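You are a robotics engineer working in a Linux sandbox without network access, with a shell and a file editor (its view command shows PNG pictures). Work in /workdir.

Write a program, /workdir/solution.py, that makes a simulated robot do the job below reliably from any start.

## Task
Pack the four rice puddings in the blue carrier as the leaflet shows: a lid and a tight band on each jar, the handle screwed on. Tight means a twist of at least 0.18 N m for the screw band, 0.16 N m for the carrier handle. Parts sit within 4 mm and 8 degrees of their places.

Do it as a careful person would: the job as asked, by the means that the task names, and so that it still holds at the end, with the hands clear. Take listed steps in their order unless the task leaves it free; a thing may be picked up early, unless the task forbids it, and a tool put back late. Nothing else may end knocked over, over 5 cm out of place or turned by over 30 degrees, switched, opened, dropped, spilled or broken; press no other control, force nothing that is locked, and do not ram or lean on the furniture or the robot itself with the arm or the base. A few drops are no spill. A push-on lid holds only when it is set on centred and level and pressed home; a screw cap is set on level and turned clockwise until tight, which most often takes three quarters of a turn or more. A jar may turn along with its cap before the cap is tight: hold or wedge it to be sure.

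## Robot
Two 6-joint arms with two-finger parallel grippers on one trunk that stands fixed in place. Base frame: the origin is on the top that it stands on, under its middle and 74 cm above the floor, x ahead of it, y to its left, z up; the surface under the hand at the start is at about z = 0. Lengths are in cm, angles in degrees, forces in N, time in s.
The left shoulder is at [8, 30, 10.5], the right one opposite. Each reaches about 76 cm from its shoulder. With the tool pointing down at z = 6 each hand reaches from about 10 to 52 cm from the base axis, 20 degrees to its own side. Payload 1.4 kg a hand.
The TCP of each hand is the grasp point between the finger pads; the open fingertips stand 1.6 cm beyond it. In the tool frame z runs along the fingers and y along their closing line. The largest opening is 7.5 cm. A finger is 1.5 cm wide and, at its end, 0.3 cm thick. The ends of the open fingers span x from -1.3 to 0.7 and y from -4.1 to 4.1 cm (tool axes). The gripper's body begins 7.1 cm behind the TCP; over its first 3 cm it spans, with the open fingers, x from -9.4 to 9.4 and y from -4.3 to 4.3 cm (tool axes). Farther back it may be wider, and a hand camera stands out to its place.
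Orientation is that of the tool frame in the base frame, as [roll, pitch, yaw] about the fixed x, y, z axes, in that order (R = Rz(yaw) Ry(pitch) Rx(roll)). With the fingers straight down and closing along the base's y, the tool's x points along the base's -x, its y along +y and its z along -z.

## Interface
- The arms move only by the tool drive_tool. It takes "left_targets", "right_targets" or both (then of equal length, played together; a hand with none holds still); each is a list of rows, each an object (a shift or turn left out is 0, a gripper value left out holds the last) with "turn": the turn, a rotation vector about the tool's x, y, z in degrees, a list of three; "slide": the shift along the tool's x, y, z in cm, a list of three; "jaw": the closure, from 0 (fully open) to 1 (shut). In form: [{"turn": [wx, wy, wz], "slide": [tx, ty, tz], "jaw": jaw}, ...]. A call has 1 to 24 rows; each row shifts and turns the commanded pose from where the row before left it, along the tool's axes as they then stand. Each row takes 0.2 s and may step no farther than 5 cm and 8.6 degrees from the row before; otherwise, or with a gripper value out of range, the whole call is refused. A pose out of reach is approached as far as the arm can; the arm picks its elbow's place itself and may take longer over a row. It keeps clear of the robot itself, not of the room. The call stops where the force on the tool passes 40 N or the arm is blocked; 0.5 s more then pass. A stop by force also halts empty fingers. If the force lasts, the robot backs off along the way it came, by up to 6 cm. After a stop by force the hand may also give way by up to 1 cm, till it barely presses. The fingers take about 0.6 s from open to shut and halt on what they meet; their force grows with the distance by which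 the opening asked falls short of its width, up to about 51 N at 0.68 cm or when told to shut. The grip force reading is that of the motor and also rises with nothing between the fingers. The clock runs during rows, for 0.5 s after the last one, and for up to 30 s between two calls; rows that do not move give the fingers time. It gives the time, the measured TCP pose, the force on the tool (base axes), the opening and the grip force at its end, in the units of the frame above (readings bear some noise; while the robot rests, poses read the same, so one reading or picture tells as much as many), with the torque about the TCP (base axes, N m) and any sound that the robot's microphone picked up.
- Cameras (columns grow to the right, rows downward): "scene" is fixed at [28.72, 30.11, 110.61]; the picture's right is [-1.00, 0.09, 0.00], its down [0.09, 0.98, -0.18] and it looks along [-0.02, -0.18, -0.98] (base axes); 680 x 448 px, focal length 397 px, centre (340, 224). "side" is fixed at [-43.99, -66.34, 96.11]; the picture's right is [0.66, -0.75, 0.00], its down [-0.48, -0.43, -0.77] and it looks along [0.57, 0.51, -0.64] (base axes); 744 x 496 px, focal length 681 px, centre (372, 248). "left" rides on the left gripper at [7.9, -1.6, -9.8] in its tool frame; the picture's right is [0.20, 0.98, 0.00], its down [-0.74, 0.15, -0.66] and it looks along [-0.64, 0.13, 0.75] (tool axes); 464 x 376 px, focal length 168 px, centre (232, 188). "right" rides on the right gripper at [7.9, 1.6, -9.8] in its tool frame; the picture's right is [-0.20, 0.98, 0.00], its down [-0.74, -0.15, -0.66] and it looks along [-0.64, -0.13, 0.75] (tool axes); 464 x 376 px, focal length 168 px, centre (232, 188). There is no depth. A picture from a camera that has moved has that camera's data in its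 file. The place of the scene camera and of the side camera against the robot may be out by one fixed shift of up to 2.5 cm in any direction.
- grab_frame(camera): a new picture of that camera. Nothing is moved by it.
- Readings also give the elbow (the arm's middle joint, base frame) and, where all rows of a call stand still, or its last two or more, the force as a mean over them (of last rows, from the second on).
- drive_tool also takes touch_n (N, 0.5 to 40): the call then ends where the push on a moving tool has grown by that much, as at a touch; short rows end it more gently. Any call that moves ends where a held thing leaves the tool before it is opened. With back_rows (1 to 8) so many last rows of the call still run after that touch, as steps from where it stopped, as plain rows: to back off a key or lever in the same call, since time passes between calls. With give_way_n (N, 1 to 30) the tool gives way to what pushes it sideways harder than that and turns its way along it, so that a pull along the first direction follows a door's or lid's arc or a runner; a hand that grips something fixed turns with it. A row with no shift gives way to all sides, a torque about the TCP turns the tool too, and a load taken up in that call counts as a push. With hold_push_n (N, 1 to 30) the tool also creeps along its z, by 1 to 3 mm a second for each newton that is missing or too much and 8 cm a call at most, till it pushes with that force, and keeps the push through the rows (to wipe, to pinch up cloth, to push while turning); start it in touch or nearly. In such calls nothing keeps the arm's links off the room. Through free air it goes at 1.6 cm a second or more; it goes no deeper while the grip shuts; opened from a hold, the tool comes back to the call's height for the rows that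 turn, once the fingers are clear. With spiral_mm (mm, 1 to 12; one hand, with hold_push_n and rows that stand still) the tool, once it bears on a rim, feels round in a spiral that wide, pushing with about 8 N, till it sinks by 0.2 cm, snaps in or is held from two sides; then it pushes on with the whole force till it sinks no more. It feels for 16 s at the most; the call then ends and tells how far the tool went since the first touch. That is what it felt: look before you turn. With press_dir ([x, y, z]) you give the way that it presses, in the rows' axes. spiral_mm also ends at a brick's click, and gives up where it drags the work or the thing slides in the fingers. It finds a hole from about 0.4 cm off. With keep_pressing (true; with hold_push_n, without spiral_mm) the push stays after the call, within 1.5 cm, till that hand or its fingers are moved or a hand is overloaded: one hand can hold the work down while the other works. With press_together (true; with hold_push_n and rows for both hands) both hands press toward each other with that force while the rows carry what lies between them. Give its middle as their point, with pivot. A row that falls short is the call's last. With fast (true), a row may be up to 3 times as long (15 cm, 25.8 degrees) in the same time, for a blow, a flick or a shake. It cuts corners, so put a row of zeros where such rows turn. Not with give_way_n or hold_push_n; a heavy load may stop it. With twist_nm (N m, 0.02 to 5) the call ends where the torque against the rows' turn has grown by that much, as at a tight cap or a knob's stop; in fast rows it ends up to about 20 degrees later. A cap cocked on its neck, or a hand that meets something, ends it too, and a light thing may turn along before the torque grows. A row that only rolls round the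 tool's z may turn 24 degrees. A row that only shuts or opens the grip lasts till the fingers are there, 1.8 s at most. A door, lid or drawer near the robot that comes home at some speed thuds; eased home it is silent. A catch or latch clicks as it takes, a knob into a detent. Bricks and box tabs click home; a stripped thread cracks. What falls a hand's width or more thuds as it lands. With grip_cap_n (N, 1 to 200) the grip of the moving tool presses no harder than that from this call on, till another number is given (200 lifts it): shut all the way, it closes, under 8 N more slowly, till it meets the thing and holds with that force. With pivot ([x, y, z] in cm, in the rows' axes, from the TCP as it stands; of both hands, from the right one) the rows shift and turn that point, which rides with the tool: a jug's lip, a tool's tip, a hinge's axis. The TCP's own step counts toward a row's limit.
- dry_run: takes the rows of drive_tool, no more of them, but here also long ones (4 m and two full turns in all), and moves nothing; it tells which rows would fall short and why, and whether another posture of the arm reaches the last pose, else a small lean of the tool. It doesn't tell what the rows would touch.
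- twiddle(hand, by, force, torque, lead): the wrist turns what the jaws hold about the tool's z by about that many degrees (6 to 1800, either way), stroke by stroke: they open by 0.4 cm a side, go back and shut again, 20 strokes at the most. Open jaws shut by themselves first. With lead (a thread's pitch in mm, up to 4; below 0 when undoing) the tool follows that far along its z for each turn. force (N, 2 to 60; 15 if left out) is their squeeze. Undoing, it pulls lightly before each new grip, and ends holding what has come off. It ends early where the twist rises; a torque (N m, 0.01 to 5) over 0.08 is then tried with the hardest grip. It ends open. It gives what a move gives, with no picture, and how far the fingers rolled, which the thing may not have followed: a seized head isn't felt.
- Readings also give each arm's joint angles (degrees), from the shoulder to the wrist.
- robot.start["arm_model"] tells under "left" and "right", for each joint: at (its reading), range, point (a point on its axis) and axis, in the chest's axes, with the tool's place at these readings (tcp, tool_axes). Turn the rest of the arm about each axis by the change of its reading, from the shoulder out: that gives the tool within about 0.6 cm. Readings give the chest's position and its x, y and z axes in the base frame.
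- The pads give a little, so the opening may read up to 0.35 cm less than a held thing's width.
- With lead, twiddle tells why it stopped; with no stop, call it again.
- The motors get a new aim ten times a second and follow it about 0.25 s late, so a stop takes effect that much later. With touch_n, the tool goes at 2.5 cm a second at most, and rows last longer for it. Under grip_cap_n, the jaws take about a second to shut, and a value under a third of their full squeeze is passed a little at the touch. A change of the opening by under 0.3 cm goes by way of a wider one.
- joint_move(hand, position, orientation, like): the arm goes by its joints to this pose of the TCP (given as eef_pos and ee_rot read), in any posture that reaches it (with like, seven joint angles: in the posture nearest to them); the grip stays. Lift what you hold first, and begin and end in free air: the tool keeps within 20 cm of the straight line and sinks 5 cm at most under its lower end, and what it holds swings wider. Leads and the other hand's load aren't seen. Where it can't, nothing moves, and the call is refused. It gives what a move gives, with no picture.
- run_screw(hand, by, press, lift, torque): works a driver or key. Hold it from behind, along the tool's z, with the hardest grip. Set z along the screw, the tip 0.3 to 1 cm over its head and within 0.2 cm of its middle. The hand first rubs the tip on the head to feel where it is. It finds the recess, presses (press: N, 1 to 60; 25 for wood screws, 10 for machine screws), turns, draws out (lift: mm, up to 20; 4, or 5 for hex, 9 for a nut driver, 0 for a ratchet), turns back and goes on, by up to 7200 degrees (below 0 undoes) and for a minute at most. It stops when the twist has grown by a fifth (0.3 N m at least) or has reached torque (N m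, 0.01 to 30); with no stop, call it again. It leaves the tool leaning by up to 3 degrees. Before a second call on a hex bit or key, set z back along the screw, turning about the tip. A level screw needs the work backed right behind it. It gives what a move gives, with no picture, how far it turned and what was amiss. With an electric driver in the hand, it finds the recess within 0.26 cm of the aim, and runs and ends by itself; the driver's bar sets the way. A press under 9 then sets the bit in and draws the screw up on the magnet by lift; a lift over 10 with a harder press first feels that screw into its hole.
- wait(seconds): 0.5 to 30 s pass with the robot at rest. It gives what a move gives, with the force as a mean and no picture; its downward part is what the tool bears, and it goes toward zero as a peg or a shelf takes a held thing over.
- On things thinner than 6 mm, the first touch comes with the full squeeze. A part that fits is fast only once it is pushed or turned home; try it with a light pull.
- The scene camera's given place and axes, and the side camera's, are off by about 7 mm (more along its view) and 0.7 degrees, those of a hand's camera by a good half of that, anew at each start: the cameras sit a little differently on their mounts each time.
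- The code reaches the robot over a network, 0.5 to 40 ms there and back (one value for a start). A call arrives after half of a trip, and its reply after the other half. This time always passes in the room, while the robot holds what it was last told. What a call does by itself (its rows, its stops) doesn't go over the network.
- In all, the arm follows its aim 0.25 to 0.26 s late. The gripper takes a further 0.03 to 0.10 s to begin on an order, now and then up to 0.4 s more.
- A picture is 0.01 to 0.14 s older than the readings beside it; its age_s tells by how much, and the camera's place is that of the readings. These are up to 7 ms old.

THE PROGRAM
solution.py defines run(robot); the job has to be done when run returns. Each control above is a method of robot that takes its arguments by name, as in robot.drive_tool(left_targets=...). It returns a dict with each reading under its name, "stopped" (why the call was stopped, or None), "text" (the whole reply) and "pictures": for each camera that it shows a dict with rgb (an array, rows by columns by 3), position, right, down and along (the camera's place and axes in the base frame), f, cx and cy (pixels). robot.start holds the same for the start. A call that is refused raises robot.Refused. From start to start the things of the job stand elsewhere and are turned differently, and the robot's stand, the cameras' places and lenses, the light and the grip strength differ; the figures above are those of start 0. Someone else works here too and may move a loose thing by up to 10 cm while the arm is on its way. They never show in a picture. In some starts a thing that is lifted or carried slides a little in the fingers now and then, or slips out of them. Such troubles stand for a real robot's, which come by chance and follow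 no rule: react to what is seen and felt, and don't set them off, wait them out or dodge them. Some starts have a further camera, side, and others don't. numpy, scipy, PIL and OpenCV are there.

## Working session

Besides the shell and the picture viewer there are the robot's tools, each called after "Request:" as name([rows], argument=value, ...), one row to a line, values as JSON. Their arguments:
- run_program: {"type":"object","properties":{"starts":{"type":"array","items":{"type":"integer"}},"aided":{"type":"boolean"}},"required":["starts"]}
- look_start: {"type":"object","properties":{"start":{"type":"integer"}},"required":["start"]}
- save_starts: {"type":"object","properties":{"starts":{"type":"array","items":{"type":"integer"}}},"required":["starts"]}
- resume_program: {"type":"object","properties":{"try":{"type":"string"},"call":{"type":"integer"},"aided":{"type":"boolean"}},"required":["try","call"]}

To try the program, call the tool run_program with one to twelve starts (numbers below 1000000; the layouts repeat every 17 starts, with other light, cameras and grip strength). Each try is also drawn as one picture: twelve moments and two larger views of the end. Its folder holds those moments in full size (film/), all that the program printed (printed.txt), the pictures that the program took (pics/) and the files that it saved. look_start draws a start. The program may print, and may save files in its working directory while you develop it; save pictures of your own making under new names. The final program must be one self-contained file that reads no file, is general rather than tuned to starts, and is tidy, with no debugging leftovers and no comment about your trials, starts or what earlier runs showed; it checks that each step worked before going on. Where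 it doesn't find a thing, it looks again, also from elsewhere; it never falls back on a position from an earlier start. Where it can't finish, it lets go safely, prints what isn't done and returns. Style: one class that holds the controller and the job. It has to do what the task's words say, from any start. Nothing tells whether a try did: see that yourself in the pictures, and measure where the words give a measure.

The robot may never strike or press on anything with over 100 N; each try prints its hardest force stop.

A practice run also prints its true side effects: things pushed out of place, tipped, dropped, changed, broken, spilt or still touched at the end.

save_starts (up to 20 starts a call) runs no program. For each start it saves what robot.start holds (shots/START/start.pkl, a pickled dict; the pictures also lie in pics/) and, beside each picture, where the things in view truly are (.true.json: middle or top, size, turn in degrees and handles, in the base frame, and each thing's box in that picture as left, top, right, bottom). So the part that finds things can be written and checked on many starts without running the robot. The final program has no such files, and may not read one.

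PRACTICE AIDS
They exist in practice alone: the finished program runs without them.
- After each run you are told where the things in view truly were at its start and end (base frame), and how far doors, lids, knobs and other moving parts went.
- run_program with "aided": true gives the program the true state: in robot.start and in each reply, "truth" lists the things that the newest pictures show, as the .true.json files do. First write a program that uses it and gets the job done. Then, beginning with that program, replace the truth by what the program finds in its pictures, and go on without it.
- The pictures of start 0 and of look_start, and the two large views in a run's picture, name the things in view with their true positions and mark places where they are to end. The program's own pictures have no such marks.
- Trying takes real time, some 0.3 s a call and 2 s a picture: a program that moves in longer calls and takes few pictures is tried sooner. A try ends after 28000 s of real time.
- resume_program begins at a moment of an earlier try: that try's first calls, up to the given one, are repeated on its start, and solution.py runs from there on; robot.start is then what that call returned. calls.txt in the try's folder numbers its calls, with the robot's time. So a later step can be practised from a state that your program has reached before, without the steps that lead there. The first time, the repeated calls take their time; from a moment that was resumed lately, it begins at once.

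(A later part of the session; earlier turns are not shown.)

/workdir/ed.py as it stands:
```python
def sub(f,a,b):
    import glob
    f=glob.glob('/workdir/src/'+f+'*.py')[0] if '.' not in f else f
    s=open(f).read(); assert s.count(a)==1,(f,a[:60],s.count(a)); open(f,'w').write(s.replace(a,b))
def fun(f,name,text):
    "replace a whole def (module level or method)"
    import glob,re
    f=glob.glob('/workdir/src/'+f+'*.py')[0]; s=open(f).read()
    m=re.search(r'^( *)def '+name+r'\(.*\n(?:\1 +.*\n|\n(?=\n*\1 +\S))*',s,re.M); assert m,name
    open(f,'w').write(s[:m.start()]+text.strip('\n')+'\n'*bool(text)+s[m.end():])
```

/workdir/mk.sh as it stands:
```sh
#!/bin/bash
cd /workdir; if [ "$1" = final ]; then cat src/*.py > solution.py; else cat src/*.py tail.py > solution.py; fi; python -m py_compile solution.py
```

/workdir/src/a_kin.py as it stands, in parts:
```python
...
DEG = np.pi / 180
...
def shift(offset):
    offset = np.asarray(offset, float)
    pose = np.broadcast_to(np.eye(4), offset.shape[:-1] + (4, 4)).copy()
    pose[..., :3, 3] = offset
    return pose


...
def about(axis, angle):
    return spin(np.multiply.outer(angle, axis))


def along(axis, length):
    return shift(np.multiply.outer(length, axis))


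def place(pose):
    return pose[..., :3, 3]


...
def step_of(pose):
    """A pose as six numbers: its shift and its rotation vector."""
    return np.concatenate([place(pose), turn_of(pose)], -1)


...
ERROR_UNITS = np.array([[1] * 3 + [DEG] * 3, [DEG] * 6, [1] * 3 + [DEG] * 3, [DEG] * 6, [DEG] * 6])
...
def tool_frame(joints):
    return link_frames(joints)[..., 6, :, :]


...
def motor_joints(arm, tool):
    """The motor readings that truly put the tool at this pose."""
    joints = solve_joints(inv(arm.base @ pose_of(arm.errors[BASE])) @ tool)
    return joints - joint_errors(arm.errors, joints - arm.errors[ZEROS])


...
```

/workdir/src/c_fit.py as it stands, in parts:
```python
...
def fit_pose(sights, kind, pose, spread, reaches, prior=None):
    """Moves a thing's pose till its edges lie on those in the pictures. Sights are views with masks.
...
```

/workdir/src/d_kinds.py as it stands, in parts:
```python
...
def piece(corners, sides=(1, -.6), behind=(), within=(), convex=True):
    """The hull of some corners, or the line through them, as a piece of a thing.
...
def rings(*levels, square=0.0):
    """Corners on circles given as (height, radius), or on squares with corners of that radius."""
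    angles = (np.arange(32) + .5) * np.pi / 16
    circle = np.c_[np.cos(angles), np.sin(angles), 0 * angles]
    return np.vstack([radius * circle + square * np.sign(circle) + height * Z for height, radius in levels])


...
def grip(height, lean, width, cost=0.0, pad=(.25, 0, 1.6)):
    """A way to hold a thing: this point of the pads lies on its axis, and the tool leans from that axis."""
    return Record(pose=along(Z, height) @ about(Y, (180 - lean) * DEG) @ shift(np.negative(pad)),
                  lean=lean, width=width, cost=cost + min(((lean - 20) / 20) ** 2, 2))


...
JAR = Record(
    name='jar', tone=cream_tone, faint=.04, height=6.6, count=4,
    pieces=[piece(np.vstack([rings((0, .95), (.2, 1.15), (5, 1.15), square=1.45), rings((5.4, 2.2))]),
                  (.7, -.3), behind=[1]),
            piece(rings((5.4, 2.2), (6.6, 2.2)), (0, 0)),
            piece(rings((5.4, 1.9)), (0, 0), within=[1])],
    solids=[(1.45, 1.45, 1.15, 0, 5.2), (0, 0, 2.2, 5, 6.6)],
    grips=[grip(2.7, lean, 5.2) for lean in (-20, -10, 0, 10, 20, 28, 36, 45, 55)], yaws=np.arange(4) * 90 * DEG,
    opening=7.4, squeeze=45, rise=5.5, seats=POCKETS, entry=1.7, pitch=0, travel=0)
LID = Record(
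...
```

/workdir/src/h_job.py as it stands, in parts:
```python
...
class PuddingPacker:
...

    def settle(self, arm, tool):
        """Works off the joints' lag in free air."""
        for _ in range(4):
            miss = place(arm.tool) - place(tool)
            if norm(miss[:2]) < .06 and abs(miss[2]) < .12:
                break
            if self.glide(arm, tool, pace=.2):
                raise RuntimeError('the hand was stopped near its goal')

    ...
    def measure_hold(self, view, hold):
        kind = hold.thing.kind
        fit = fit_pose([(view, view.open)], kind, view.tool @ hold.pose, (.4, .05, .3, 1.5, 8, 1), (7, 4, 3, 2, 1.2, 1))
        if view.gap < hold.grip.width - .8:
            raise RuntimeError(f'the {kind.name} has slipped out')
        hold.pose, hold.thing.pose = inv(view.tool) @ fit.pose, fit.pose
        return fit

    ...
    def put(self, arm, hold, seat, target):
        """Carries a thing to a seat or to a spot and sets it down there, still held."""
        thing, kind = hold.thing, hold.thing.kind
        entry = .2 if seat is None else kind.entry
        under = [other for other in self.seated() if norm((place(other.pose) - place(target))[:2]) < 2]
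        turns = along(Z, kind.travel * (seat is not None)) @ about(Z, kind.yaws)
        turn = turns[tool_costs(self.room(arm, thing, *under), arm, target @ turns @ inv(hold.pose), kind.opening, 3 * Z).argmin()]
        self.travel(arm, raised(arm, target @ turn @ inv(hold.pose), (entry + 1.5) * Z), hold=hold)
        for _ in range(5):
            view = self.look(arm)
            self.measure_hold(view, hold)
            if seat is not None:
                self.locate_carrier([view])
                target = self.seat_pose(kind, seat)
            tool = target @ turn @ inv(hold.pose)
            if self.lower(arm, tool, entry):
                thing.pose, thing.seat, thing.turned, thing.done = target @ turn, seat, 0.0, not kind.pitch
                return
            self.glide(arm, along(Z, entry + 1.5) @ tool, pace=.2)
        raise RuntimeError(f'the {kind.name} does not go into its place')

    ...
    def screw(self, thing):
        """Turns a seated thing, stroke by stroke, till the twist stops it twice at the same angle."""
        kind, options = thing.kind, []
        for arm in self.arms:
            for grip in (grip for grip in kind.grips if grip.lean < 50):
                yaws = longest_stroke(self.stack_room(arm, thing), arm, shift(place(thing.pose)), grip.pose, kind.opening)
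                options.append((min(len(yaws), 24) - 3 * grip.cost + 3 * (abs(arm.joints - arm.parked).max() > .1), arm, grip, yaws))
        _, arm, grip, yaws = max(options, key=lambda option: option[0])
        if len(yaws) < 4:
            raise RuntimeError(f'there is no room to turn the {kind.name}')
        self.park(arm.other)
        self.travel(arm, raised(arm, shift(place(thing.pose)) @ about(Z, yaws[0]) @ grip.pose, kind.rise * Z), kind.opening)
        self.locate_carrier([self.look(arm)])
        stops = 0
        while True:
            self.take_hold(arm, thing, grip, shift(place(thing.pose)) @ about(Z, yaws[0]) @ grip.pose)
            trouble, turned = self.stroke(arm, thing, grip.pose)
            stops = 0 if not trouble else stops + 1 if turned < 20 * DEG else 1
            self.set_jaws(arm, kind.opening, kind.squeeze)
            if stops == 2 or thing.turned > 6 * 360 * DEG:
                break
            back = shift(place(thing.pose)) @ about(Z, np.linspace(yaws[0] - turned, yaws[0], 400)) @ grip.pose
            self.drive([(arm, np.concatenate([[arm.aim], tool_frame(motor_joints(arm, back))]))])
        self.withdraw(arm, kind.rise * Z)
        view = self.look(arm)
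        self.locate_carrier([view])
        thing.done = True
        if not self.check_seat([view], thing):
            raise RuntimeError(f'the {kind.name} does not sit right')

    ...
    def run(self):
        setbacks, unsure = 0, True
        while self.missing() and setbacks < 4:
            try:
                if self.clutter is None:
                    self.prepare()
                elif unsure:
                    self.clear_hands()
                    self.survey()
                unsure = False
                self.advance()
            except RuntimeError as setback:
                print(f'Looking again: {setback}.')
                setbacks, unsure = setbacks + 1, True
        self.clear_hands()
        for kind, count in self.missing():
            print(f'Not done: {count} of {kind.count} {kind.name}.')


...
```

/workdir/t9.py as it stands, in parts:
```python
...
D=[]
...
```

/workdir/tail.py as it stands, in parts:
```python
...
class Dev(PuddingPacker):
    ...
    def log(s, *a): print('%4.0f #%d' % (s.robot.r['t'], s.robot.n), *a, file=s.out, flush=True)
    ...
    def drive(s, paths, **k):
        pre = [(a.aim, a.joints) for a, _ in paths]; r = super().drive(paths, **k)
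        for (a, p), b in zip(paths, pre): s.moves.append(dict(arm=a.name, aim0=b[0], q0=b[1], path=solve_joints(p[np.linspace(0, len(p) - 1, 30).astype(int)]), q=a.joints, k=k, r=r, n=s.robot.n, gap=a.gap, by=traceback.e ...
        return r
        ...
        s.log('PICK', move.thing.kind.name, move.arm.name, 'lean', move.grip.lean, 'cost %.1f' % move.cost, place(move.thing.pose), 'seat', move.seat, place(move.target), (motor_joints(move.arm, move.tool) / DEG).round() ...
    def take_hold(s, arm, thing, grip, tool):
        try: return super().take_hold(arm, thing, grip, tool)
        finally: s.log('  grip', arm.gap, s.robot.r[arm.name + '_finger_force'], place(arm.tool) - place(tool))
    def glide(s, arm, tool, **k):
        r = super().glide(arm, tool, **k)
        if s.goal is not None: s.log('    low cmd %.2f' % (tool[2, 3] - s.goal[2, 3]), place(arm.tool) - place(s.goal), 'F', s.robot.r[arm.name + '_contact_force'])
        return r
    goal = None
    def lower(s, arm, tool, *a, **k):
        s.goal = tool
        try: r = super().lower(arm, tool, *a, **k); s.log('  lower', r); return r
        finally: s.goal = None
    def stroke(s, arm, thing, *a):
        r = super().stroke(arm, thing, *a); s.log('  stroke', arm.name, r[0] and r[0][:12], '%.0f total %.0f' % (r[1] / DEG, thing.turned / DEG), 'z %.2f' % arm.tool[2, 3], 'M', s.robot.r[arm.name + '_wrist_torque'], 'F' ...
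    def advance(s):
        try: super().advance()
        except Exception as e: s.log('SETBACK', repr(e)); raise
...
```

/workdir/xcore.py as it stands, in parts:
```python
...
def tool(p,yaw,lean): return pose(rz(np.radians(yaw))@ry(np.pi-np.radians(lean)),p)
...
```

View /workdir/v/a.png

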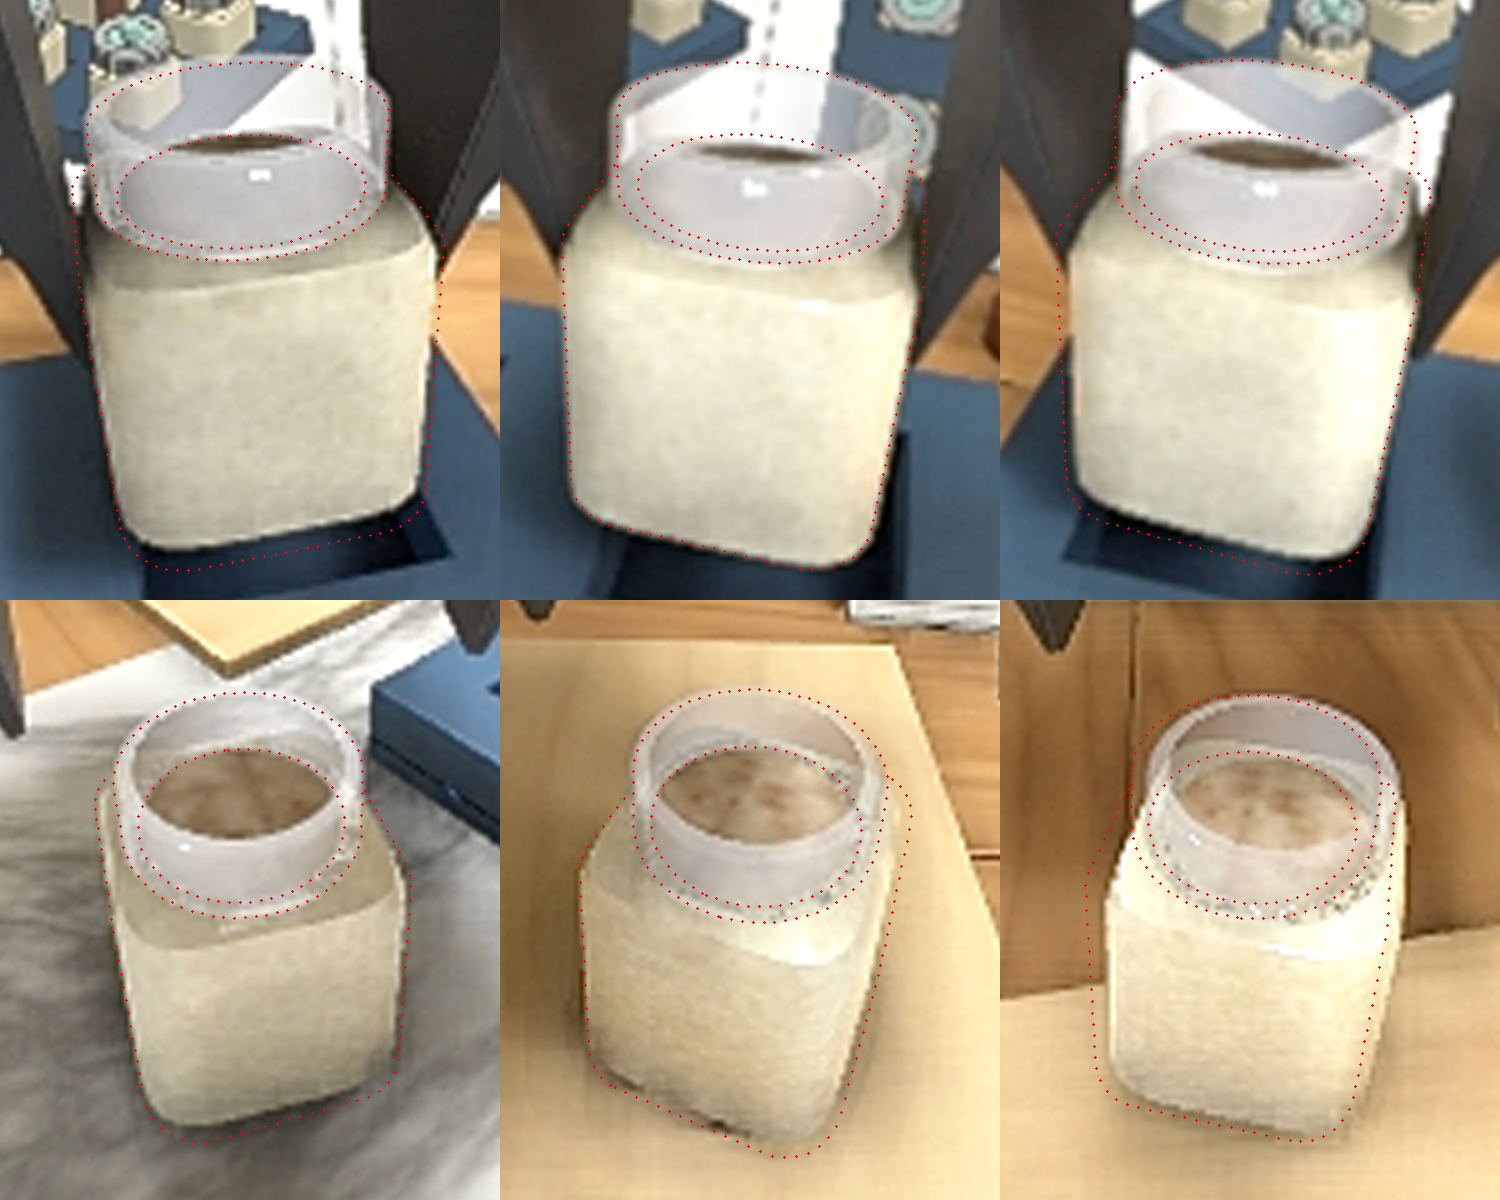

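```bash
cd /workdir && cat > t10.py <<'E'
from t9 import *
from scipy.optimize import minimize
def sq(z,h,p):
    if p['mode']=='box': return rings((z,p['rc']-(2.6-h)),square=2.6-p['rc'])
    c=rings((0,1)); return c/norm(c,ord=p['rc']*3.3,axis=1,keepdims=True)*h+z*Z
def mk(p):
    k=copy.copy(JAR)
    k.pieces=[piece(np.vstack([sq(0,p['hw']-p['ci'],p),sq(p['ch'],p['hw'],p),sq(p['bt'],p['hw'],p),rings((p['st'],p['nr']))]),(.7,-.3),behind=[1]),piece(rings((p['st'],p['nr']),(6.6,p['nr'])),(0,0)),piece(rings((6.6,p['ir'])),(0,0)),piece(rings((p['st'],p['pr'])),(0,0),within=[2]),piece(sq(p['bt'],p['hw'],p),(0,0),within=[0],behind=[1])]
    return k
def ev(p):
    k=mk(p); S={}
    for s,P,g in D:
        f=fit_pose(s[:3],k,P,(.3,.3,.1,.3,.3,.5),(2.5,1.5,1)); S.setdefault(g,[]).append(f.score)
    return np.array([np.mean(S[g]) for g in 'sph'])
def err(k):
    for G,sp in(('s',(2,2,.08,.3,.3,30)),('p',(1,1,.08,.5,.5,10)),('h',(.4,.05,.3,1.5,8,5))):
        E=np.array([step_of(inv(P)@fit_pose(s,k,P,sp,(5,3,2,1.2,1,1)).pose)/ERROR_UNITS[0] for s,P,g in D if g==G])
        print(G,'yaw',E[:,5].round(1),*(['pitch',E[:,4].round(1)] if G=='h' else []))
if __name__=='__main__':
    p=dict(rc=1.35,ci=.4,ch=.5,bt=4.6,hw=2.6,st=5.2,nr=2.24,ir=2.0,pr=1.8); keys=list(p); p['mode']=sys.argv[1]
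    k=mk(p); D[:]=[(s,shift(place(fit_pose(s,k,P,(.3,.3,.1,.1,.1,.1),(5,2.5,1.5,1)).pose)-place(P))@P,g) for s,P,g in D]
    x=np.array([p[k] for k in keys]); sd=np.array([.15,.2,.2,.12,.04,.08,.05,.05,.08]); rng=np.random.default_rng(0); print(ev(p))
    for it in range(9):
        Xs=x+sd*rng.normal(size=(24,len(x))); sc=np.array([ev(dict(p,**dict(zip(keys,abs(y))))).sum() for y in Xs]); x=Xs[np.argsort(-sc)[:6]].mean(0); sd*=.88
    p.update(zip(keys,x.round(2).tolist())); print(p,ev(p).round(3).tolist()); err(mk(p))
    if p['mode']=='box': err(JAR)
E
(python t10.py box > /tmp/a.txt & python t10.py sup > /tmp/b.txt; wait; cat /tmp/a.txt /tmp/b.txt)
```

```text
[0.68 0.66 0.64]
{'rc': 1.2, 'ci': 0.44, 'ch': 0.4, 'bt': 4.45, 'hw': 2.58, 'st': 5.26, 'nr': 2.19, 'ir': 1.89, 'pr': 1.85, 'mode': 'box'} [0.698, 0.742, 0.683]
s yaw [-0.1 -0.7  0.9 -0.1  1.7  1.2  0.9 -0.8  0.2  0.8 -2.1 -0.6  0.8  0.1  0.4  0.1 -1.5  0.  -5.   0.3  2.7 13.5]
p yaw [-0.4  0.4 -0.9 -0.9 -1.1 -1. ]
h yaw [-0.4  0.6  0.8 -0. ] pitch [-0.8 -0.8  2.   0.1]
s yaw [-0.7  0.6 -1.1 -3.6  3.9  1.5  2.1 -3.5  1.2 -2.8 -4.9  0.1  1.1  0.3 -1.8 -1.1  0.5 -0.8  4.3  2.9 -1.2  7.5]
p yaw [ 0.4  1.5 -2.8 -3.4 -1.5 -2.2]
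h yaw [-0.2  0.3  0.3 -1.1] pitch [-1.1 -1.4 -2.  -3.3]
[0.68 0.67 0.65]
{'rc': 1.43, 'ci': 0.44, 'ch': 0.32, 'bt': 4.47, 'hw': 2.61, 'st': 5.29, 'nr': 2.15, 'ir': 1.95, 'pr': 1.8, 'mode': 'sup'} [0.686, 0.712, 0.68]
s yaw [ 0.1 -1.2  0.8 -0.3 -1.   1.5  0.8 -1.2 -0.4  1.8 -0.5  0.1  0.6 -0.5 -0.2  0.6  0.6 -0.5  0.9 -0.6  1.5 -9.8]
p yaw [ 0.1  0.  -1.1 -0.4 -0.9 -0.5]
h yaw [-0.4  0.7  0.4 -0.2] pitch [-2.4  0.2  1.7  0. ]
```

```bash
cd /workdir && python - <<'E'
from ed import *
sub('d','''    pieces=[piece(np.vstack([rings((0, .95), (.2, 1.15), (5, 1.15), square=1.45), rings((5.4, 2.2))]),
                  (.7, -.3), behind=[1]),
            piece(rings((5.4, 2.2), (6.6, 2.2)), (0, 0)),
            piece(rings((5.4, 1.9)), (0, 0), within=[1])],
    solids=[(1.45, 1.45, 1.15, 0, 5.2), (0, 0, 2.2, 5, 6.6)],
    grips=[grip(2.7, lean, 5.2) for lean in (-20, -10, 0, 10, 20, 28, 36, 45, 55)], yaws=np.arange(4) * 90 * DEG,
    opening''','''    pieces=[piece(np.vstack([rings((0, .85), (.4, 1.25), (4.5, 1.25), square=1.35), rings((5.3, 2.2))]),
                  (.7, -.3), behind=[1]),
            piece(rings((5.3, 2.2), (6.6, 2.2)), (0, 0)),
            piece(rings((6.6, 1.9)), (0, 0)),
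            piece(rings((5.3, 1.83)), (0, 0), within=[2]),
            piece(rings((4.5, 1.25), square=1.35), (0, 0), behind=[1], within=[0])],
    solids=[(1.35, 1.35, 1.25, 0, 4.8), (0, 0, 2.2, 4, 6.6)],
    grips=[grip(2.3 + abs(lean) / 100, lean, 5.2) for lean in (-20, -10, 0, 10, 20, 28, 36, 45, 55)],
    yaws=np.arange(4) * 90 * DEG, opening''')
sub('h','(.4, .05, .3, 1.5, 8, 1)','(.4, .06, .3, 2, 6, 4)')
fun('h','lower','''
    def lower(self, arm, tool, foot, entry):
        """Lowers the tool to its pose step by step, easing what it holds past an edge with a light push.

        Tells whether it got there.
        """
        self.settle(arm, along(Z, entry + .35) @ tool)
        for height in [h for h in (entry - .7, entry - 1.3) if h > 0] + [-.3]:
            goal, enough = along(Z, height) @ tool, tool[2, 3] + max(height + .45, .4 * entry)
            trouble = self.glide(arm, goal, pace=.08, trust=0)
            if not trouble and arm.tool[2, 3] > enough:
                phase = np.linspace(0, 6 * np.pi, 400)
                size = np.minimum(np.minimum(phase, phase[::-1]) / 4, 1)
                stir = shift(foot + .25 * np.c_[size * np.cos(phase), size * np.sin(phase), 0 * size])
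                trouble = self.follow(arm, stir @ about(Z, 2 * DEG * size * np.sin(.7 * phase)) @ shift(-foot) @ goal,
                                      pace=.045, trust=0)
            if trouble or arm.tool[2, 3] > enough:
                return False
        return True
''')
sub('h','''    def settle(self''','''    def follow(self, arm, tools, **options):
        return self.drive([(arm, np.concatenate([[arm.aim], tool_frame(motor_joints(arm, tools))]))], **options)

    def settle(self''')
sub('h','''            if self.glide(arm, tool, pace=.2):
''','''            if self.glide(arm, tool, pace=.2) or norm(place(arm.tool) - place(tool)) > .9:
''')
sub('h','self.lower(arm, tool, entry)','self.lower(arm, tool, place(target), entry)')
sub('h','entry = .2 if','entry = .7 if')
sub('h','self.drive([(arm, np.concatenate([[arm.aim], tool_frame(motor_joints(arm, back))]))])','self.follow(arm, back)')
sub('h','setbacks < 4','setbacks < 2')
sub('tail.py','    goal = None\n','''    def follow(s, arm, tools, **k):
        r = super().follow(arm, tools, **k)
        if s.goal is not None: s.log('    stir', place(arm.tool) - place(s.goal), 'F', s.robot.r[arm.name + '_contact_force'])
        return r
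    goal = None
''')
E
./mk.sh; cat t5.py; python t5.py runs/009_start{0,1,2,3,4,5} > /tmp/a.txt & cd /workdir; python t5.py runs/009_start{6,7,8,9,10,11} > /tmp/b.txt; wait; cat /tmp/a.txt /tmp/b.txt | cut -c1-330
```

```text
from dev import *
for run in sys.argv[1:]:
    run=run.replace('runs/',''); A,V,T,C=loadcal(run); t0=time.time(); things=[]; print(run[9:],end=' ')
    for kind,n in((BOARD,2),(HANDLE,1),(JAR,4),(LID,4),(BAND,4)):
        F=find_all(V,kind,things); things+=F[:n]; tr=[t for t in T if t['k']==kind.name]
        d=[min(norm(middle_of(f)-t['c']) for t in tr) for f in F]; g=[f.score for f,e in zip(F,d) if e<.8]; b=[f.score for f,e in zip(F,d) if e>=.8]
        print('|',kind.name,'' if len(g)==n and max(d[:n])<.8 else 'BAD %d %s'%(len(g),np.array(d[:n])),'%.2f/%.2f e%.1f t%.0f'%(min(g+[1]),max(b+[0]),max(d[:n]),max(abs(tilt_of(f.pose)/DEG-min(tr,key=lambda t:norm(middle_of(f)-t['c']))['tilt']) for f in F[:n])),end=' ')
    print('%.0fs'%(time.time()-t0)); pickle.dump([(t.kind.name,t.pose) for t in things],open(f'runs/{run}/things.pkl','wb'))
0 | board  0.69/0.18 e0.5 t0 | handle  0.66/0.31 e0.5 t1 | jar  0.68/0.51 e0.3 t0 | lid  0.78/0.34 e0.5 t1 | band  0.76/0.34 e0.3 t1 10s
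1 | board  0.77/0.16 e0.5 t0 | handle  0.84/0.34 e0.1 t0 | jar  0.66/0.47 e0.1 t1 | lid  0.83/0.29 e0.3 t4 | band  0.77/0.44 e0.2 t3 11s
2 | board  0.81/0.21 e0.6 t0 | handle  0.80/0.33 e0.4 t0 | jar  0.61/0.49 e0.3 t0 | lid  0.80/0.32 e0.5 t3 | band  0.74/0.37 e0.5 t2 10s
3 | board  0.68/0.29 e0.6 t0 | handle BAD 2 [0.15] 0.71/0.48 e0.2 t0 | jar  0.72/0.44 e0.1 t1 | lid  0.76/0.32 e0.3 t2 | band  0.74/0.32 e0.3 t2 10s
4 | board  0.80/0.18 e0.6 t0 | handle  0.78/0.29 e0.1 t0 | jar  0.63/0.44 e0.1 t0 | lid  0.85/0.26 e0.3 t3 | band  0.73/0.32 e0.2 t1 10s
5 | board  0.78/0.28 e0.6 t0 | handle  0.85/0.36 e0.1 t0 | jar  0.63/0.49 e0.1 t1 | lid  0.75/0.31 e0.4 t1 | band  0.75/0.41 e0.3 t2 11s
6 | board  0.76/0.20 e0.5 t0 | handle  0.79/0.29 e0.0 t0 | jar  0.67/0.46 e0.3 t0 | lid  0.79/0.33 e0.2 t2 | band  0.77/0.41 e0.1 t1 10s
7 | board  0.77/0.21 e0.6 t0 | handle  0.83/0.39 e0.1 t0 | jar  0.72/0.55 e0.4 t4 | lid  0.79/0.32 e0.2 t1 | band  0.72/0.33 e0.2 t2 9s
8 | board  0.79/0.19 e0.6 t0 | handle  0.72/0.39 e0.3 t0 | jar  0.66/0.53 e0.2 t0 | lid  0.86/0.28 e0.3 t1 | band  0.77/0.30 e0.2 t2 12s
9 | board  0.65/0.27 e0.6 t0 | handle  0.82/0.37 e0.1 t0 | jar  0.68/0.50 e0.1 t0 | lid  0.76/0.28 e0.1 t1 | band  0.77/0.37 e0.2 t2 10s
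10 | board  0.75/0.25 e0.6 t0 | handle  0.79/0.53 e0.2 t0 | jar  0.65/0.52 e0.4 t0 | lid  0.75/0.34 e0.2 t2 | band  0.78/0.37 e0.2 t2 11s
11 | board  0.73/0.18 e0.5 t0 | handle  0.71/0.41 e0.4 t1 | jar  0.65/0.46 e0.2 t0 | lid  0.74/0.29 e0.2 t1 | band  0.77/0.43 e0.1 t2 12s
```

Request:
run_program(starts=[10,9], aided=true)

```text
start 10: the program ran to its end; ended at 446 s after 308 calls; force stops 0; side effects: pud band is still touched; pud jar does not stay where it was left; picture: runs/011_start10/film.png
truly, at the start (base frame, cm): jar carrier middle [35.2, 6.1, 2.0], turned -83.0 degrees; pudding jar middle [36.7, 27.4, 4.3], turned 161.0 degrees; pudding jar lid middle [54.8, -27.4, 1.1], turned 149.0 degrees; pudding jar middle [28.7, 45.3, 4.3], turned -107.0 degrees; pudding jar lid middle [43.5, -13.2, 2.1], turned -55.0 degrees; pudding jar middle [17.8, 9.8, 3.3], turned 73.0 degrees; pudding jar lid middle [25.6, -17.1, 2.1], turned -69.0 degrees; pudding jar middle [26.5, 30.7, 4.3], turned 47.0 degrees; pudding jar lid middle [18.5, -24.9, 1.1], turned 82.0 degrees; screw band middle [29.3, -36.6, 1.8], turned -85.0 degrees; screw band middle [46.1, -21.5, 1.8], turned 8.0 degrees; screw band middle [43.1, -33.2, 1.8], turned 78.0 degrees; screw band middle [17.4, -14.9, 0.8], turned -148.0 degrees; carrier handle middle [33.5, -43.1, 6.1], turned -155.0 degrees; lid board middle [35.5, -26.0, 1.0], turned -90.0 degrees; pudding board middle [35.7, 34.1, 0.5], turned -84.0 degrees
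truly, at the end (base frame, cm): jar carrier middle [35.2, 6.1, 2.0], turned -83.0 degrees; pudding jar middle [30.0, 10.1, 4.3], turned 98.0 degrees; pudding jar lid middle [23.9, -42.7, 24.1], turned 55.0 degrees; pudding jar middle [40.3, 1.6, 4.8], turned 97.0 degrees; pudding jar lid middle [40.4, 0.8, 8.5], turned -48.0 degrees; pudding jar middle [24.7, -43.1, 20.4], turned -133.0 degrees; pudding jar lid middle [30.0, 10.1, 8.1], turned -41.0 degrees; pudding jar middle [31.2, 0.9, 4.3], turned -82.0 degrees; pudding jar lid middle [31.1, 0.8, 8.1], turned 161.0 degrees; screw band middle [29.3, -36.6, 1.8], turned -86.0 degrees; screw band middle [46.1, -21.5, 1.8], turned 8.0 degrees; screw band middle [23.9, -42.8, 23.9], turned -63.0 degrees; screw band middle [17.4, -14.9, 0.8], turned -148.0 degrees; carrier handle middle [33.5, -43.1, 6.1], turned -155.0 degrees; pudding board middle [35.7, 34.1, 0.5], turned -84.0 degrees; napkin middle [34.5, -57.9, 2.1], its own corners [[37.2, -50.3, 0.1], [42.2, -58.4, 0.1], [32.9, -69.1, 0.1], [26.0, -62.7, 0.1]], 27% lying open
Looking again: the fingers missed the jar.
Looking again: the fingers missed the band.
Not done: 4 of 4 band.
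Not done: 1 of 1 handle.
real 533 cpu 27

start 9: the program crashed; ended at 621 s after 427 calls; force stops 0; side effects: none; picture: runs/011_start9/film.png
truly, at the start (base frame, cm): jar carrier middle [34.4, 5.4, 2.0], turned -86.0 degrees; pudding jar middle [47.5, 44.3, 4.3], turned -101.0 degrees; pudding jar lid middle [47.4, -12.7, 2.1], turned -54.0 degrees; pudding jar middle [38.4, 49.4, 4.3], turned 70.0 degrees; pudding jar lid middle [17.4, -9.4, 1.1], turned -145.0 degrees; pudding jar middle [22.4, 29.4, 4.3], turned 84.0 degrees; pudding jar lid middle [38.7, -10.2, 2.1], turned 24.0 degrees; pudding jar middle [42.0, 24.1, 4.3], turned -19.0 degrees; pudding jar lid middle [17.2, -1.9, 1.1], turned 5.0 degrees; screw band middle [15.6, -21.9, 0.8], turned 58.0 degrees; screw band middle [37.5, -23.5, 1.8], turned 75.0 degrees; screw band middle [24.0, -29.0, 1.8], turned 64.0 degrees; screw band middle [46.4, -30.8, 1.8], turned -64.0 degrees; carrier handle middle [49.9, -4.8, 6.1], turned -98.0 degrees; pudding board middle [35.5, 37.0, 0.5], turned -90.0 degrees; lid board middle [35.5, -21.0, 1.0], turned -90.0 degrees
truly, at the end (base frame, cm): jar carrier middle [34.4, 5.4, 2.0], turned -86.0 degrees; pudding jar middle [29.5, 9.6, 4.3], turned -86.0 degrees; pudding jar lid middle [30.2, 0.6, 8.1], turned -77.0 degrees; pudding jar middle [30.2, 0.6, 4.3], turned 4.0 degrees; pudding jar lid middle [39.2, 1.1, 8.1], turned -154.0 degrees; pudding jar middle [38.7, 10.4, 4.3], turned 5.0 degrees; pudding jar lid middle [29.5, 9.6, 8.1], turned 64.0 degrees; pudding jar middle [39.2, 1.1, 4.3], turned 5.0 degrees; pudding jar lid middle [38.8, 10.3, 8.1], turned -12.0 degrees; screw band middle [15.6, -21.9, 0.8],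 turned 58.0 degrees; screw band middle [39.2, 1.1, 7.4], turned 20.0 degrees; screw band middle [38.7, 10.4, 7.4], turned 41.0 degrees; screw band middle [29.5, 9.6, 7.4], turned -110.0 degrees; carrier handle middle [49.9, -4.8, 6.1], turned -98.0 degrees; lid board middle [35.5, -21.0, 1.0], turned -90.0 degrees; pudding board middle [35.5, 37.0, 0.5], turned -90.0 degrees
Looking again: the fingers did not get down to the band.
Looking again: the right hand did not arrive: out of reach.
real 714 cpu 21
Traceback (most recent call last):
  File "solution.py", line 1397, in run
    try: job.run()
         ~~~~~~~^^
  File "solution.py", line 1308, in run
    self.clear_hands()
    ~~~~~~~~~~~~~~~~^^
  File "solution.py", line 1292, in clear_hands
    self.park(arm)
    ~~~~~~~~~^^^^^
  File "solution.py", line 1004, in park
    self.travel(arm, arm.parked)
    ~~~~~~~~~~~^^^^^^^^^^^^^^^^^
  File "solution.py", line 1000, in travel
    raise RuntimeError(f'the {arm.name} hand did not arrive: {trouble}')
RuntimeError: the right hand did not arrive: out of reach
```

```bash
cd /workdir && wc -l src/*.py; grep -v "low cmd" runs/011_start10/log.txt | grep -v "  carrier" | cut -c1-170 | tail -n +8; echo; grep -v "low cmd" runs/011_start9/log.txt | grep -v "  carrier" | cut -c1-200 | sed -n '/PICK band/,$p'
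```

```text
  185 src/a_kin.py
   54 src/b_view.py
  101 src/c_fit.py
  107 src/d_kinds.py
  111 src/e_cal.py
  161 src/f_find.py
  167 src/g_plan.py
  428 src/h_job.py
 1314 total
 148 #103   measure jar 0.67 n240 [-0.02  0.05 -0.22] tilt 0.5 TRUE d[-0.11  0.01  0.22] z4.3 tilt 0 yaw 6.0
 148 #103 PICK jar left lean 20 cost 1.0 [37.85 26.78  0.99] seat 2 [41.13  1.6   1.  ] [-5.  3. 28. 43. -9. 37.]
 155 #106   measure jar 0.63 n250 [-0.18  0.14 -0.01] tilt 0.1 TRUE d[-0.03 -0.06  0.02] z4.3 tilt 0 yaw 161.0
 161 #109   grip 5.84 44.5 [ 0.06  0.02 -0.04]
 161 #109 SETBACK RuntimeError('the fingers missed the jar')
 198 #145   measure jar 0.67 n930 [ 0.02 -0.05  0.31] tilt 2.3 TRUE d[-0.22  0.02 -0.31] z4.3 tilt 0 yaw 6.0
 198 #145 STOCK bo(37,33 t0 0.83) bo(36,-27 t0 0.79) ha(34,-44 t0 0.81) ja(30,45 t0 0.75) ja(28,30 t0 0.75) ja(38,27 t0 0.69) li(26,-18 t4 0.87) li(44,-14 t1 0.87) li(56,
 198 #145 PICK jar left lean 20 cost 1.0 [29.95 44.79  1.  ] seat 2 [41.28  1.54  1.  ] [ 29.  -4.  35.  46.  18. -41.]
 208 #147   measure jar 0.80 n248 [ 0.05 -0.17 -0.01] tilt 0.1 TRUE d[-0.37  0.13  0.01] z4.3 tilt 0 yaw -107.0
 217 #153   grip 5.18 44.1 [-0.02 -0.01 -0.05]
 226 #157   hold 0.71 n199 [ 0.03 -0.   -0.02] [ 0.2 -1.3  0.6] gap 5.18 tilt 0.3 TRUE d[-0.07 -0.16  0.12] z7.4 tilt 2 yaw 98.0
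 234 #164   lower True
 236 #167   measure jar 0.76 n249 [-0.01 -0.04 -0.15] tilt 0.3 TRUE d[-0.03  0.05  0.15] z4.3 tilt 0 yaw 98.0
 236 #167 PICK jar left lean 20 cost 1.7 [27.67 30.23  1.01] seat 0 [32.17  0.46  1.  ] [ -4. -19.  46.  50.  18. -46.]
 241 #169   measure jar 0.81 n247 [-0.07 -0.06 -0.02] tilt 0.1 TRUE d[-0.17 -0.02  0.01] z4.3 tilt 0 yaw 47.0
 247 #173   grip 5.18 45.1 [-0.05  0.01 -0.09]
 255 #177   hold 0.74 n200 [-0.01 -0.    0.08] [ 0.3 -1.6  0.3] gap 5.18 tilt 0.6 TRUE d[-0.04 -0.1   0.13] z7.6 tilt 2 yaw -81.0
 263 #184   lower True
 266 #187   measure jar 0.71 n257 [-0.11 -0.03 -0.04] tilt 0.2 TRUE d[ 0.1  -0.04  0.04] z4.3 tilt 0 yaw -82.0
 266 #187 PICK jar left lean 20 cost 2.9 [37.85 26.86  0.99] seat 1 [30.99  9.61  1.  ] [-10.   8.  21.  57.  22. -75.]
 271 #189   measure jar 0.81 n244 [ 0.03 -0.05 -0.02] tilt 0.0 TRUE d[-0.25  0.14  0.04] z4.3 tilt 0 yaw 161.0
 278 #194   grip 5.19 45.1 [-0.02  0.   -0.11]
 283 #197   hold 0.78 n191 [-0.06 -0.01  0.02] [0.1 0.5 0.5] gap 5.19 tilt 0.7 TRUE d[-0.05 -0.01  0.09] z7.7 tilt 1 yaw 99.0
 291 #204   lower True
 294 #207   measure jar 0.77 n245 [-0.02 -0.04 -0.07] tilt 0.2 TRUE d[-0.06  0.04  0.07] z4.3 tilt 0 yaw 98.0
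 294 #207 PICK lid right lean 34 cost 0.1 [ 55.75 -28.21   0.  ] seat 3 [40.16 10.72  7.  ] [ 2. 33. -2. 29.  1.  1.]
 300 #210   measure lid 0.84 n82 [-0.4  -0.02 -0.  ] tilt 0.0 TRUE d[0.41 0.29 0.  ] z1.1 tilt 0 yaw 149.0
 307 #215   grip 1.29 17.4 [-0.    0.02 -0.08]
 312 #218   hold 0.81 n49 [-0.02 -0.01 -0.02] [ 0.1  0.9 -0. ] gap 1.29 tilt 0.6 TRUE d[-0.04  0.33  0.14] z10.6 tilt 0 yaw -162.0
 318 #223   lower True
 320 #226   measure lid 0.81 n81 [ 0.01  0.07 -0.03] tilt 1.6 TRUE d[-0.03 -0.02  0.03] z8.1 tilt 0 yaw -162.0
 320 #226 PICK lid right lean 26 cost 0.4 [ 44.46 -13.82   0.99] seat 2 [41.07  1.29  7.  ] [23. 22.  9. 38. -2.  5.]
 322 #228   measure lid 0.83 n86 [-0.27  0.11 -0.  ] tilt 1.1 TRUE d[ 0.26 -0.04  0.01] z2.1 tilt 0 yaw -55.0
 329 #232   grip 1.28 16.1 [-0.09  0.01 -0.04]
 332 #235   hold 0.72 n49 [ 0.07 -0.    0.06] [-0.1  0.4 -0. ] gap 1.28 tilt 0.5 TRUE d[-0.08 -0.14  0.05] z10.5 tilt 4 yaw -38.0
 338 #240   lower True
 340 #243   measure lid 0.86 n83 [ 0.01  0.01 -0.05] tilt 1.1 TRUE d[-0.05 -0.01  0.05] z8.1 tilt 0 yaw -38.0
 340 #243 PICK lid right lean 26 cost 0.5 [ 26.49 -17.6    1.07] seat 1 [30.91  9.48  7.  ] [ 28. -19.  52.  34.   3.   5.]
 342 #245   measure lid 0.78 n88 [0.05 0.04 0.  ] tilt 3.9 TRUE d[ 0.02 -0.01 -0.07] z2.1 tilt 0 yaw -69.0
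 348 #248   grip 1.33 16.8 [-0.01 -0.04 -0.09]
 352 #251   hold 0.71 n47 [ 0.07 -0.    0.07] [0.2 1.2 0. ] gap 1.33 tilt 1.3 TRUE d[-0.25 -0.33  0.28] z10.7 tilt 4 yaw -42.0
 358 #256   lower True
 360 #259   measure lid 0.85 n81 [ 0.06 -0.03 -0.06] tilt 2.7 TRUE d[-0.18  0.    0.06] z8.1 tilt 0 yaw -41.0
 360 #259 PICK lid right lean 18 cost 1.4 [ 19.26 -25.4    0.02] seat 0 [32.23  0.5   7.  ] [ 22. -31.  59.  55. -12.  48.]
 363 #261   measure lid 0.84 n88 [ 0.27 -0.15  0.01] tilt 0.0 TRUE d[-0.07  0.11 -0.03] z1.1 tilt 0 yaw 82.0
 372 #267   grip 1.3 16.8 [0.04 0.01 0.01]
 377 #270   hold 0.77 n53 [-0.06 -0.01  0.02] [ 0.3 -1.5  0. ] gap 1.3 tilt 1.6 TRUE d[-0.14 -0.11  0.31] z10.6 tilt 1 yaw 161.0
 382 #274   lower True
 384 #277   measure lid 0.85 n90 [-0.05 -0.12 -0.09] tilt 0.4 TRUE d[-0.04 -0.04  0.09] z8.1 tilt 0 yaw 161.0
 384 #277 PICK band right lean 34 cost 0.4 [ 43.88 -33.89   1.  ] seat 3 [40.2  10.74  6.7 ] [-6. 10. 30. 22.  5. -4.]
 387 #279   measure band 0.74 n154 [-0.03  0.1   0.01] tilt 1.3 TRUE d[ 0.19  0.06 -0.  ] z1.8 tilt 0 yaw 78.0
 392 #282   grip 5.1 27.5 [-0.07 -0.03 -0.09]
 398 #285   hold 0.71 n126 [ 0.05 -0.01  0.14] [ 0.2 -1.2 -0. ] gap 5.1 tilt 1.1 TRUE d[-0.06  0.19  0.26] z10.7 tilt 1 yaw 131.0
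 414 #292     stir [0.12 0.09 0.32] F [-1.4, -0.8, -0.1]
 415 #293   lower True
 417 #294   stroke right None 55 total 55 z 9.34 M [0.05, -0.01, 0.01] F [1.7, 1.0, -0.1] 5.12
 420 #297   measure band 0.76 n152 [ 0.04  0.32 -0.12] tilt 2.2 TRUE d[-0.17 -0.25  0.15] z7.9 tilt 0 yaw 75.0
 434 #305   grip 1.29 28.6 [ 0.08 -0.    0.71]
 434 #305 SETBACK RuntimeError('the fingers missed the band')

 327 #241 PICK band right lean 26 cost 0.3 [ 25.65 -28.93   1.1 ] seat 3 [40.27 10.26  6.7 ] [  9. -29.  58.  43. -14.  33.]
 330 #243   measure band 0.77 n150 [ 0.11 -0.24 -0.  ] tilt 0.9 TRUE d[-0.19  0.13 -0.1 ] z1.8 tilt 0 yaw 64.0
 336 #247   grip 5.25 28.3 [-0.08 -0.02 -0.26]
 341 #250   hold 0.67 n131 [0.13 0.   0.31] [-0.1 -2.7 -0. ] gap 5.25 tilt 2.7 TRUE d[-0.23 -0.21  0.2 ] z10.5 tilt 2 yaw 140.0
 348 #256   lower True
 350 #257   stroke right None 39 total 39 z 8.64 M [0.03, -0.03, 0.04] F [0.8, 0.3, 0.3] 5.25
 353 #260   measure band 0.75 n157 [-0.    0.07 -0.06] tilt 2.1 TRUE d[ 0.01 -0.09  0.08] z7.9 tilt 0 yaw 101.0
 364 #268   grip 5.02 27.1 [0.04 0.07 0.68]
 369 #269   stroke right None 120 total 159 z 9.73 M [-0.07, -0.03, 0.07] F [-2.4, -3.1, 0.6] 4.99
 381 #277   grip 5.09 28.3 [0.05 0.04 0.24]
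 386 #278   stroke right None 119 total 278 z 9.20 M [0.02, 0.02, 0.07] F [1.1, 1.4, 1.8] 5.09
 397 #286   grip 5.16 27.3 [-0.01  0.06 -0.36]
 402 #287   stroke right None 119 total 397 z 8.45 M [0.07, -0.01, 0.05] F [-1.5, -2.5, 0.0] 5.16
 413 #295   grip 5.06 27.7 [-0.04  0.09  0.24]
 416 #296    ! ['stopped in row 12 (right hand): the torque grew by the amount asked; the commanded pose is now the measured one']
 416 #296   stroke right stopped in r 58 total 455 z 8.98 M [0.1, -0.12, -0.02] F [-2.9, -3.9, -0.5] 5.06
 426 #304   grip 5.16 25.9 [-0.01  0.09 -0.1 ]
 426 #305    ! ['stopped in row 3 (right hand): the torque grew by the amount asked; the commanded pose is now the measured one']
 426 #305   stroke right stopped in r 4 total 459 z 8.65 M [0.03, -0.04, -0.03] F [-5.5, -4.3, -4.9] 5.19
 429 #308   measure band 0.62 n151 [ 0.09 -0.02 -0.21] tilt 0.7 TRUE d[-0.06  0.1   0.11] z7.4 tilt 0 yaw 41.0
 429 #308 PICK band right lean 26 cost 0.8 [ 48.09 -30.87   0.91] seat 1 [31.16  9.67  6.7 ] [ -2.  21.  13.  35.   5. -10.]
 434 #310   measure band 0.76 n153 [ 0.08 -0.02  0.01] tilt 0.9 TRUE d[-0.21  0.04  0.08] z1.8 tilt 0 yaw -64.0
 441 #316   grip 5.1 26.6 [ 0.13  0.05 -0.01]
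 447 #319   hold 0.61 n132 [ 0.05 -0.    0.03] [-0.2 -1.8  0. ] gap 5.1 tilt 1.5 TRUE d[-0.15 -0.17  0.24] z10.5 tilt 1 yaw -10.0
 454 #325   lower True
 457 #326   stroke right None 80 total 80 z 8.87 M [0.04, -0.04, 0.05] F [-0.5, -2.5, -1.2] 5.1
 460 #329   measure band 0.71 n157 [-0.02  0.06 -0.05] tilt 1.9 TRUE d[ 0.   -0.02  0.  ] z7.8 tilt 0 yaw -89.0
 473 #337   grip 5.24 26.2 [ 0.02  0.1  -0.11]
 478 #338   stroke right None 135 total 215 z 8.86 M [0.03, -0.03, 0.06] F [-4.2, -6.5, -0.5] 5.24
 489 #345   grip 5.13 28.3 [ 0.08 -0.01 -0.2 ]
 494 #346   stroke right None 140 total 354 z 8.65 M [0.04, -0.03, 0.08] F [-0.7, -2.8, -0.2] 5.12
 506 #354   grip 5.2 26.6 [-0.03  0.16 -0.03]
 510 #355    ! ['stopped in row 20 (right hand): the torque grew by the amount asked; the commanded pose is now the measured one']
 510 #355   stroke right stopped in r 108 total 462 z 8.77 M [-0.23, 0.05, -0.08] F [4.5, 9.0, 3.5] 5.21
 518 #360   grip 5.2 27.8 [ 0.01  0.1  -0.22]
 520 #361    ! ['stopped in row 4 (right hand): the torque grew by the amount asked; the commanded pose is now the measured one']
 520 #361   stroke right stopped in r 12 total 474 z 8.53 M [0.06, -0.01, -0.01] F [-2.2, -2.7, 0.7] 5.06
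 522 #364   measure band 0.63 n158 [ 0.07 -0.07 -0.16] tilt 2.6 TRUE d[-0.07 -0.03  0.06] z7.4 tilt 0 yaw -110.0
 522 #364 PICK band right lean 26 cost 0.8 [ 39.12 -23.57   0.95] seat 2 [40.95  1.09  6.7 ] [12.  4. 33. 31. -2.  6.]
 526 #366   measure band 0.80 n151 [ 0.14 -0.04  0.  ] tilt 1.6 TRUE d[-0.2   0.05  0.05] z1.8 tilt 0 yaw 76.0
 532 #370   grip 5.14 26.4 [-0.03 -0.04 -0.07]
 537 #373   hold 0.71 n132 [-0.   -0.    0.14] [-0.2 -1.7 -0.1] gap 5.14 tilt 2.2 TRUE d[-0.15 -0.08  0.14] z10.9 tilt 2 yaw 118.0
 543 #379   lower True
 547 #380   stroke right None 85 total 85 z 8.84 M [0.01, -0.01, 0.04] F [-1.2, -1.5, -1.3] 5.13
 549 #383   measure band 0.80 n155 [ 0.03  0.15 -0.13] tilt 1.8 TRUE d[-0.05 -0.16  0.09] z7.8 tilt 0 yaw 35.0
 560 #389   grip 5.08 27.8 [ 0.16  0.12 -0.13]
 565 #390   stroke right None 140 total 224 z 8.86 M [-0.04, 0.07, 0.03] F [-0.5, -1.8, 0.6] 5.08
 577 #398   grip 5.22 26.4 [0.05 0.12 0.24]
 583 #399   stroke right None 140 total 364 z 9.09 M [0.01, 0.04, 0.09] F [-6.0, -6.4, 0.4] 5.22
 594 #407   grip 5.2 28.7 [0.08 0.18 0.09]
 598 #408    ! ['stopped in row 18 (right hand): the torque grew by the amount asked; the commanded pose is now the measured one']
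 598 #408   stroke right stopped in r 98 total 462 z 8.89 M [-0.08, 0.04, 0.0] F [2.0, 1.2, 1.2] 5.19
 607 #414   grip 5.24 27.2 [0.06 0.13 0.08]
 608 #415    ! ['stopped in row 3 (right hand): the torque grew by the amount asked; the commanded pose is now the measured one']
 608 #415   stroke right stopped in r 4 total 466 z 8.83 M [0.02, 0.02, 0.01] F [-2.1, -1.2, -1.2] 5.23
 611 #418   measure band 0.70 n154 [ 0.03 -0.04 -0.15] tilt 1.5 TRUE d[-0.13 -0.01  0.05] z7.4 tilt 0 yaw 20.0
 611 #418 PICK band right lean 18 cost 1.9 [ 17.23 -21.96   0.  ] seat 0 [31.68  0.53  6.7 ] [ 33. -35.  62.  55.  14. -48.]
 614 #420   measure band 0.78 n152 [0.04 0.15 0.  ] tilt 0.0 TRUE d[-0.1  -0.13 -0.01] z0.8 tilt 0 yaw 58.0
 616 #421    ! ["right hand out of reach, approached as far as the arm can: row 8 (row 8: the arm would meet the robot's body; short by 0.6 cm and 0.0 degrees)"]
 616 #421   grip 7.02 0.1 [ 0.17 -0.16  0.68]
 616 #421 SETBACK RuntimeError('the fingers did not get down to the band')
 617 #423    ! ["right hand out of reach, approached as far as the arm can: row 1 (row 1: the arm would meet the robot's body; short by 0.7 cm and 0.0 degrees)"]
 618 #424    ! ["right hand out of reach, approached as far as the arm can: row 1 (row 1: the arm would meet the robot's body; short by 4.2 cm and 0.0 degrees)"]
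 620 #426    ! ["right hand out of reach, approached as far as the arm can: row 1 (row 1: the arm would meet the robot's body; short by 1.5 cm and 0.0 degrees)"]
 621 #427    ! ["right hand out of reach, approached as far as the arm can: row 1 (row 1: the arm would meet the robot's body; short by 4.2 cm and 0.0 degrees)"]
```

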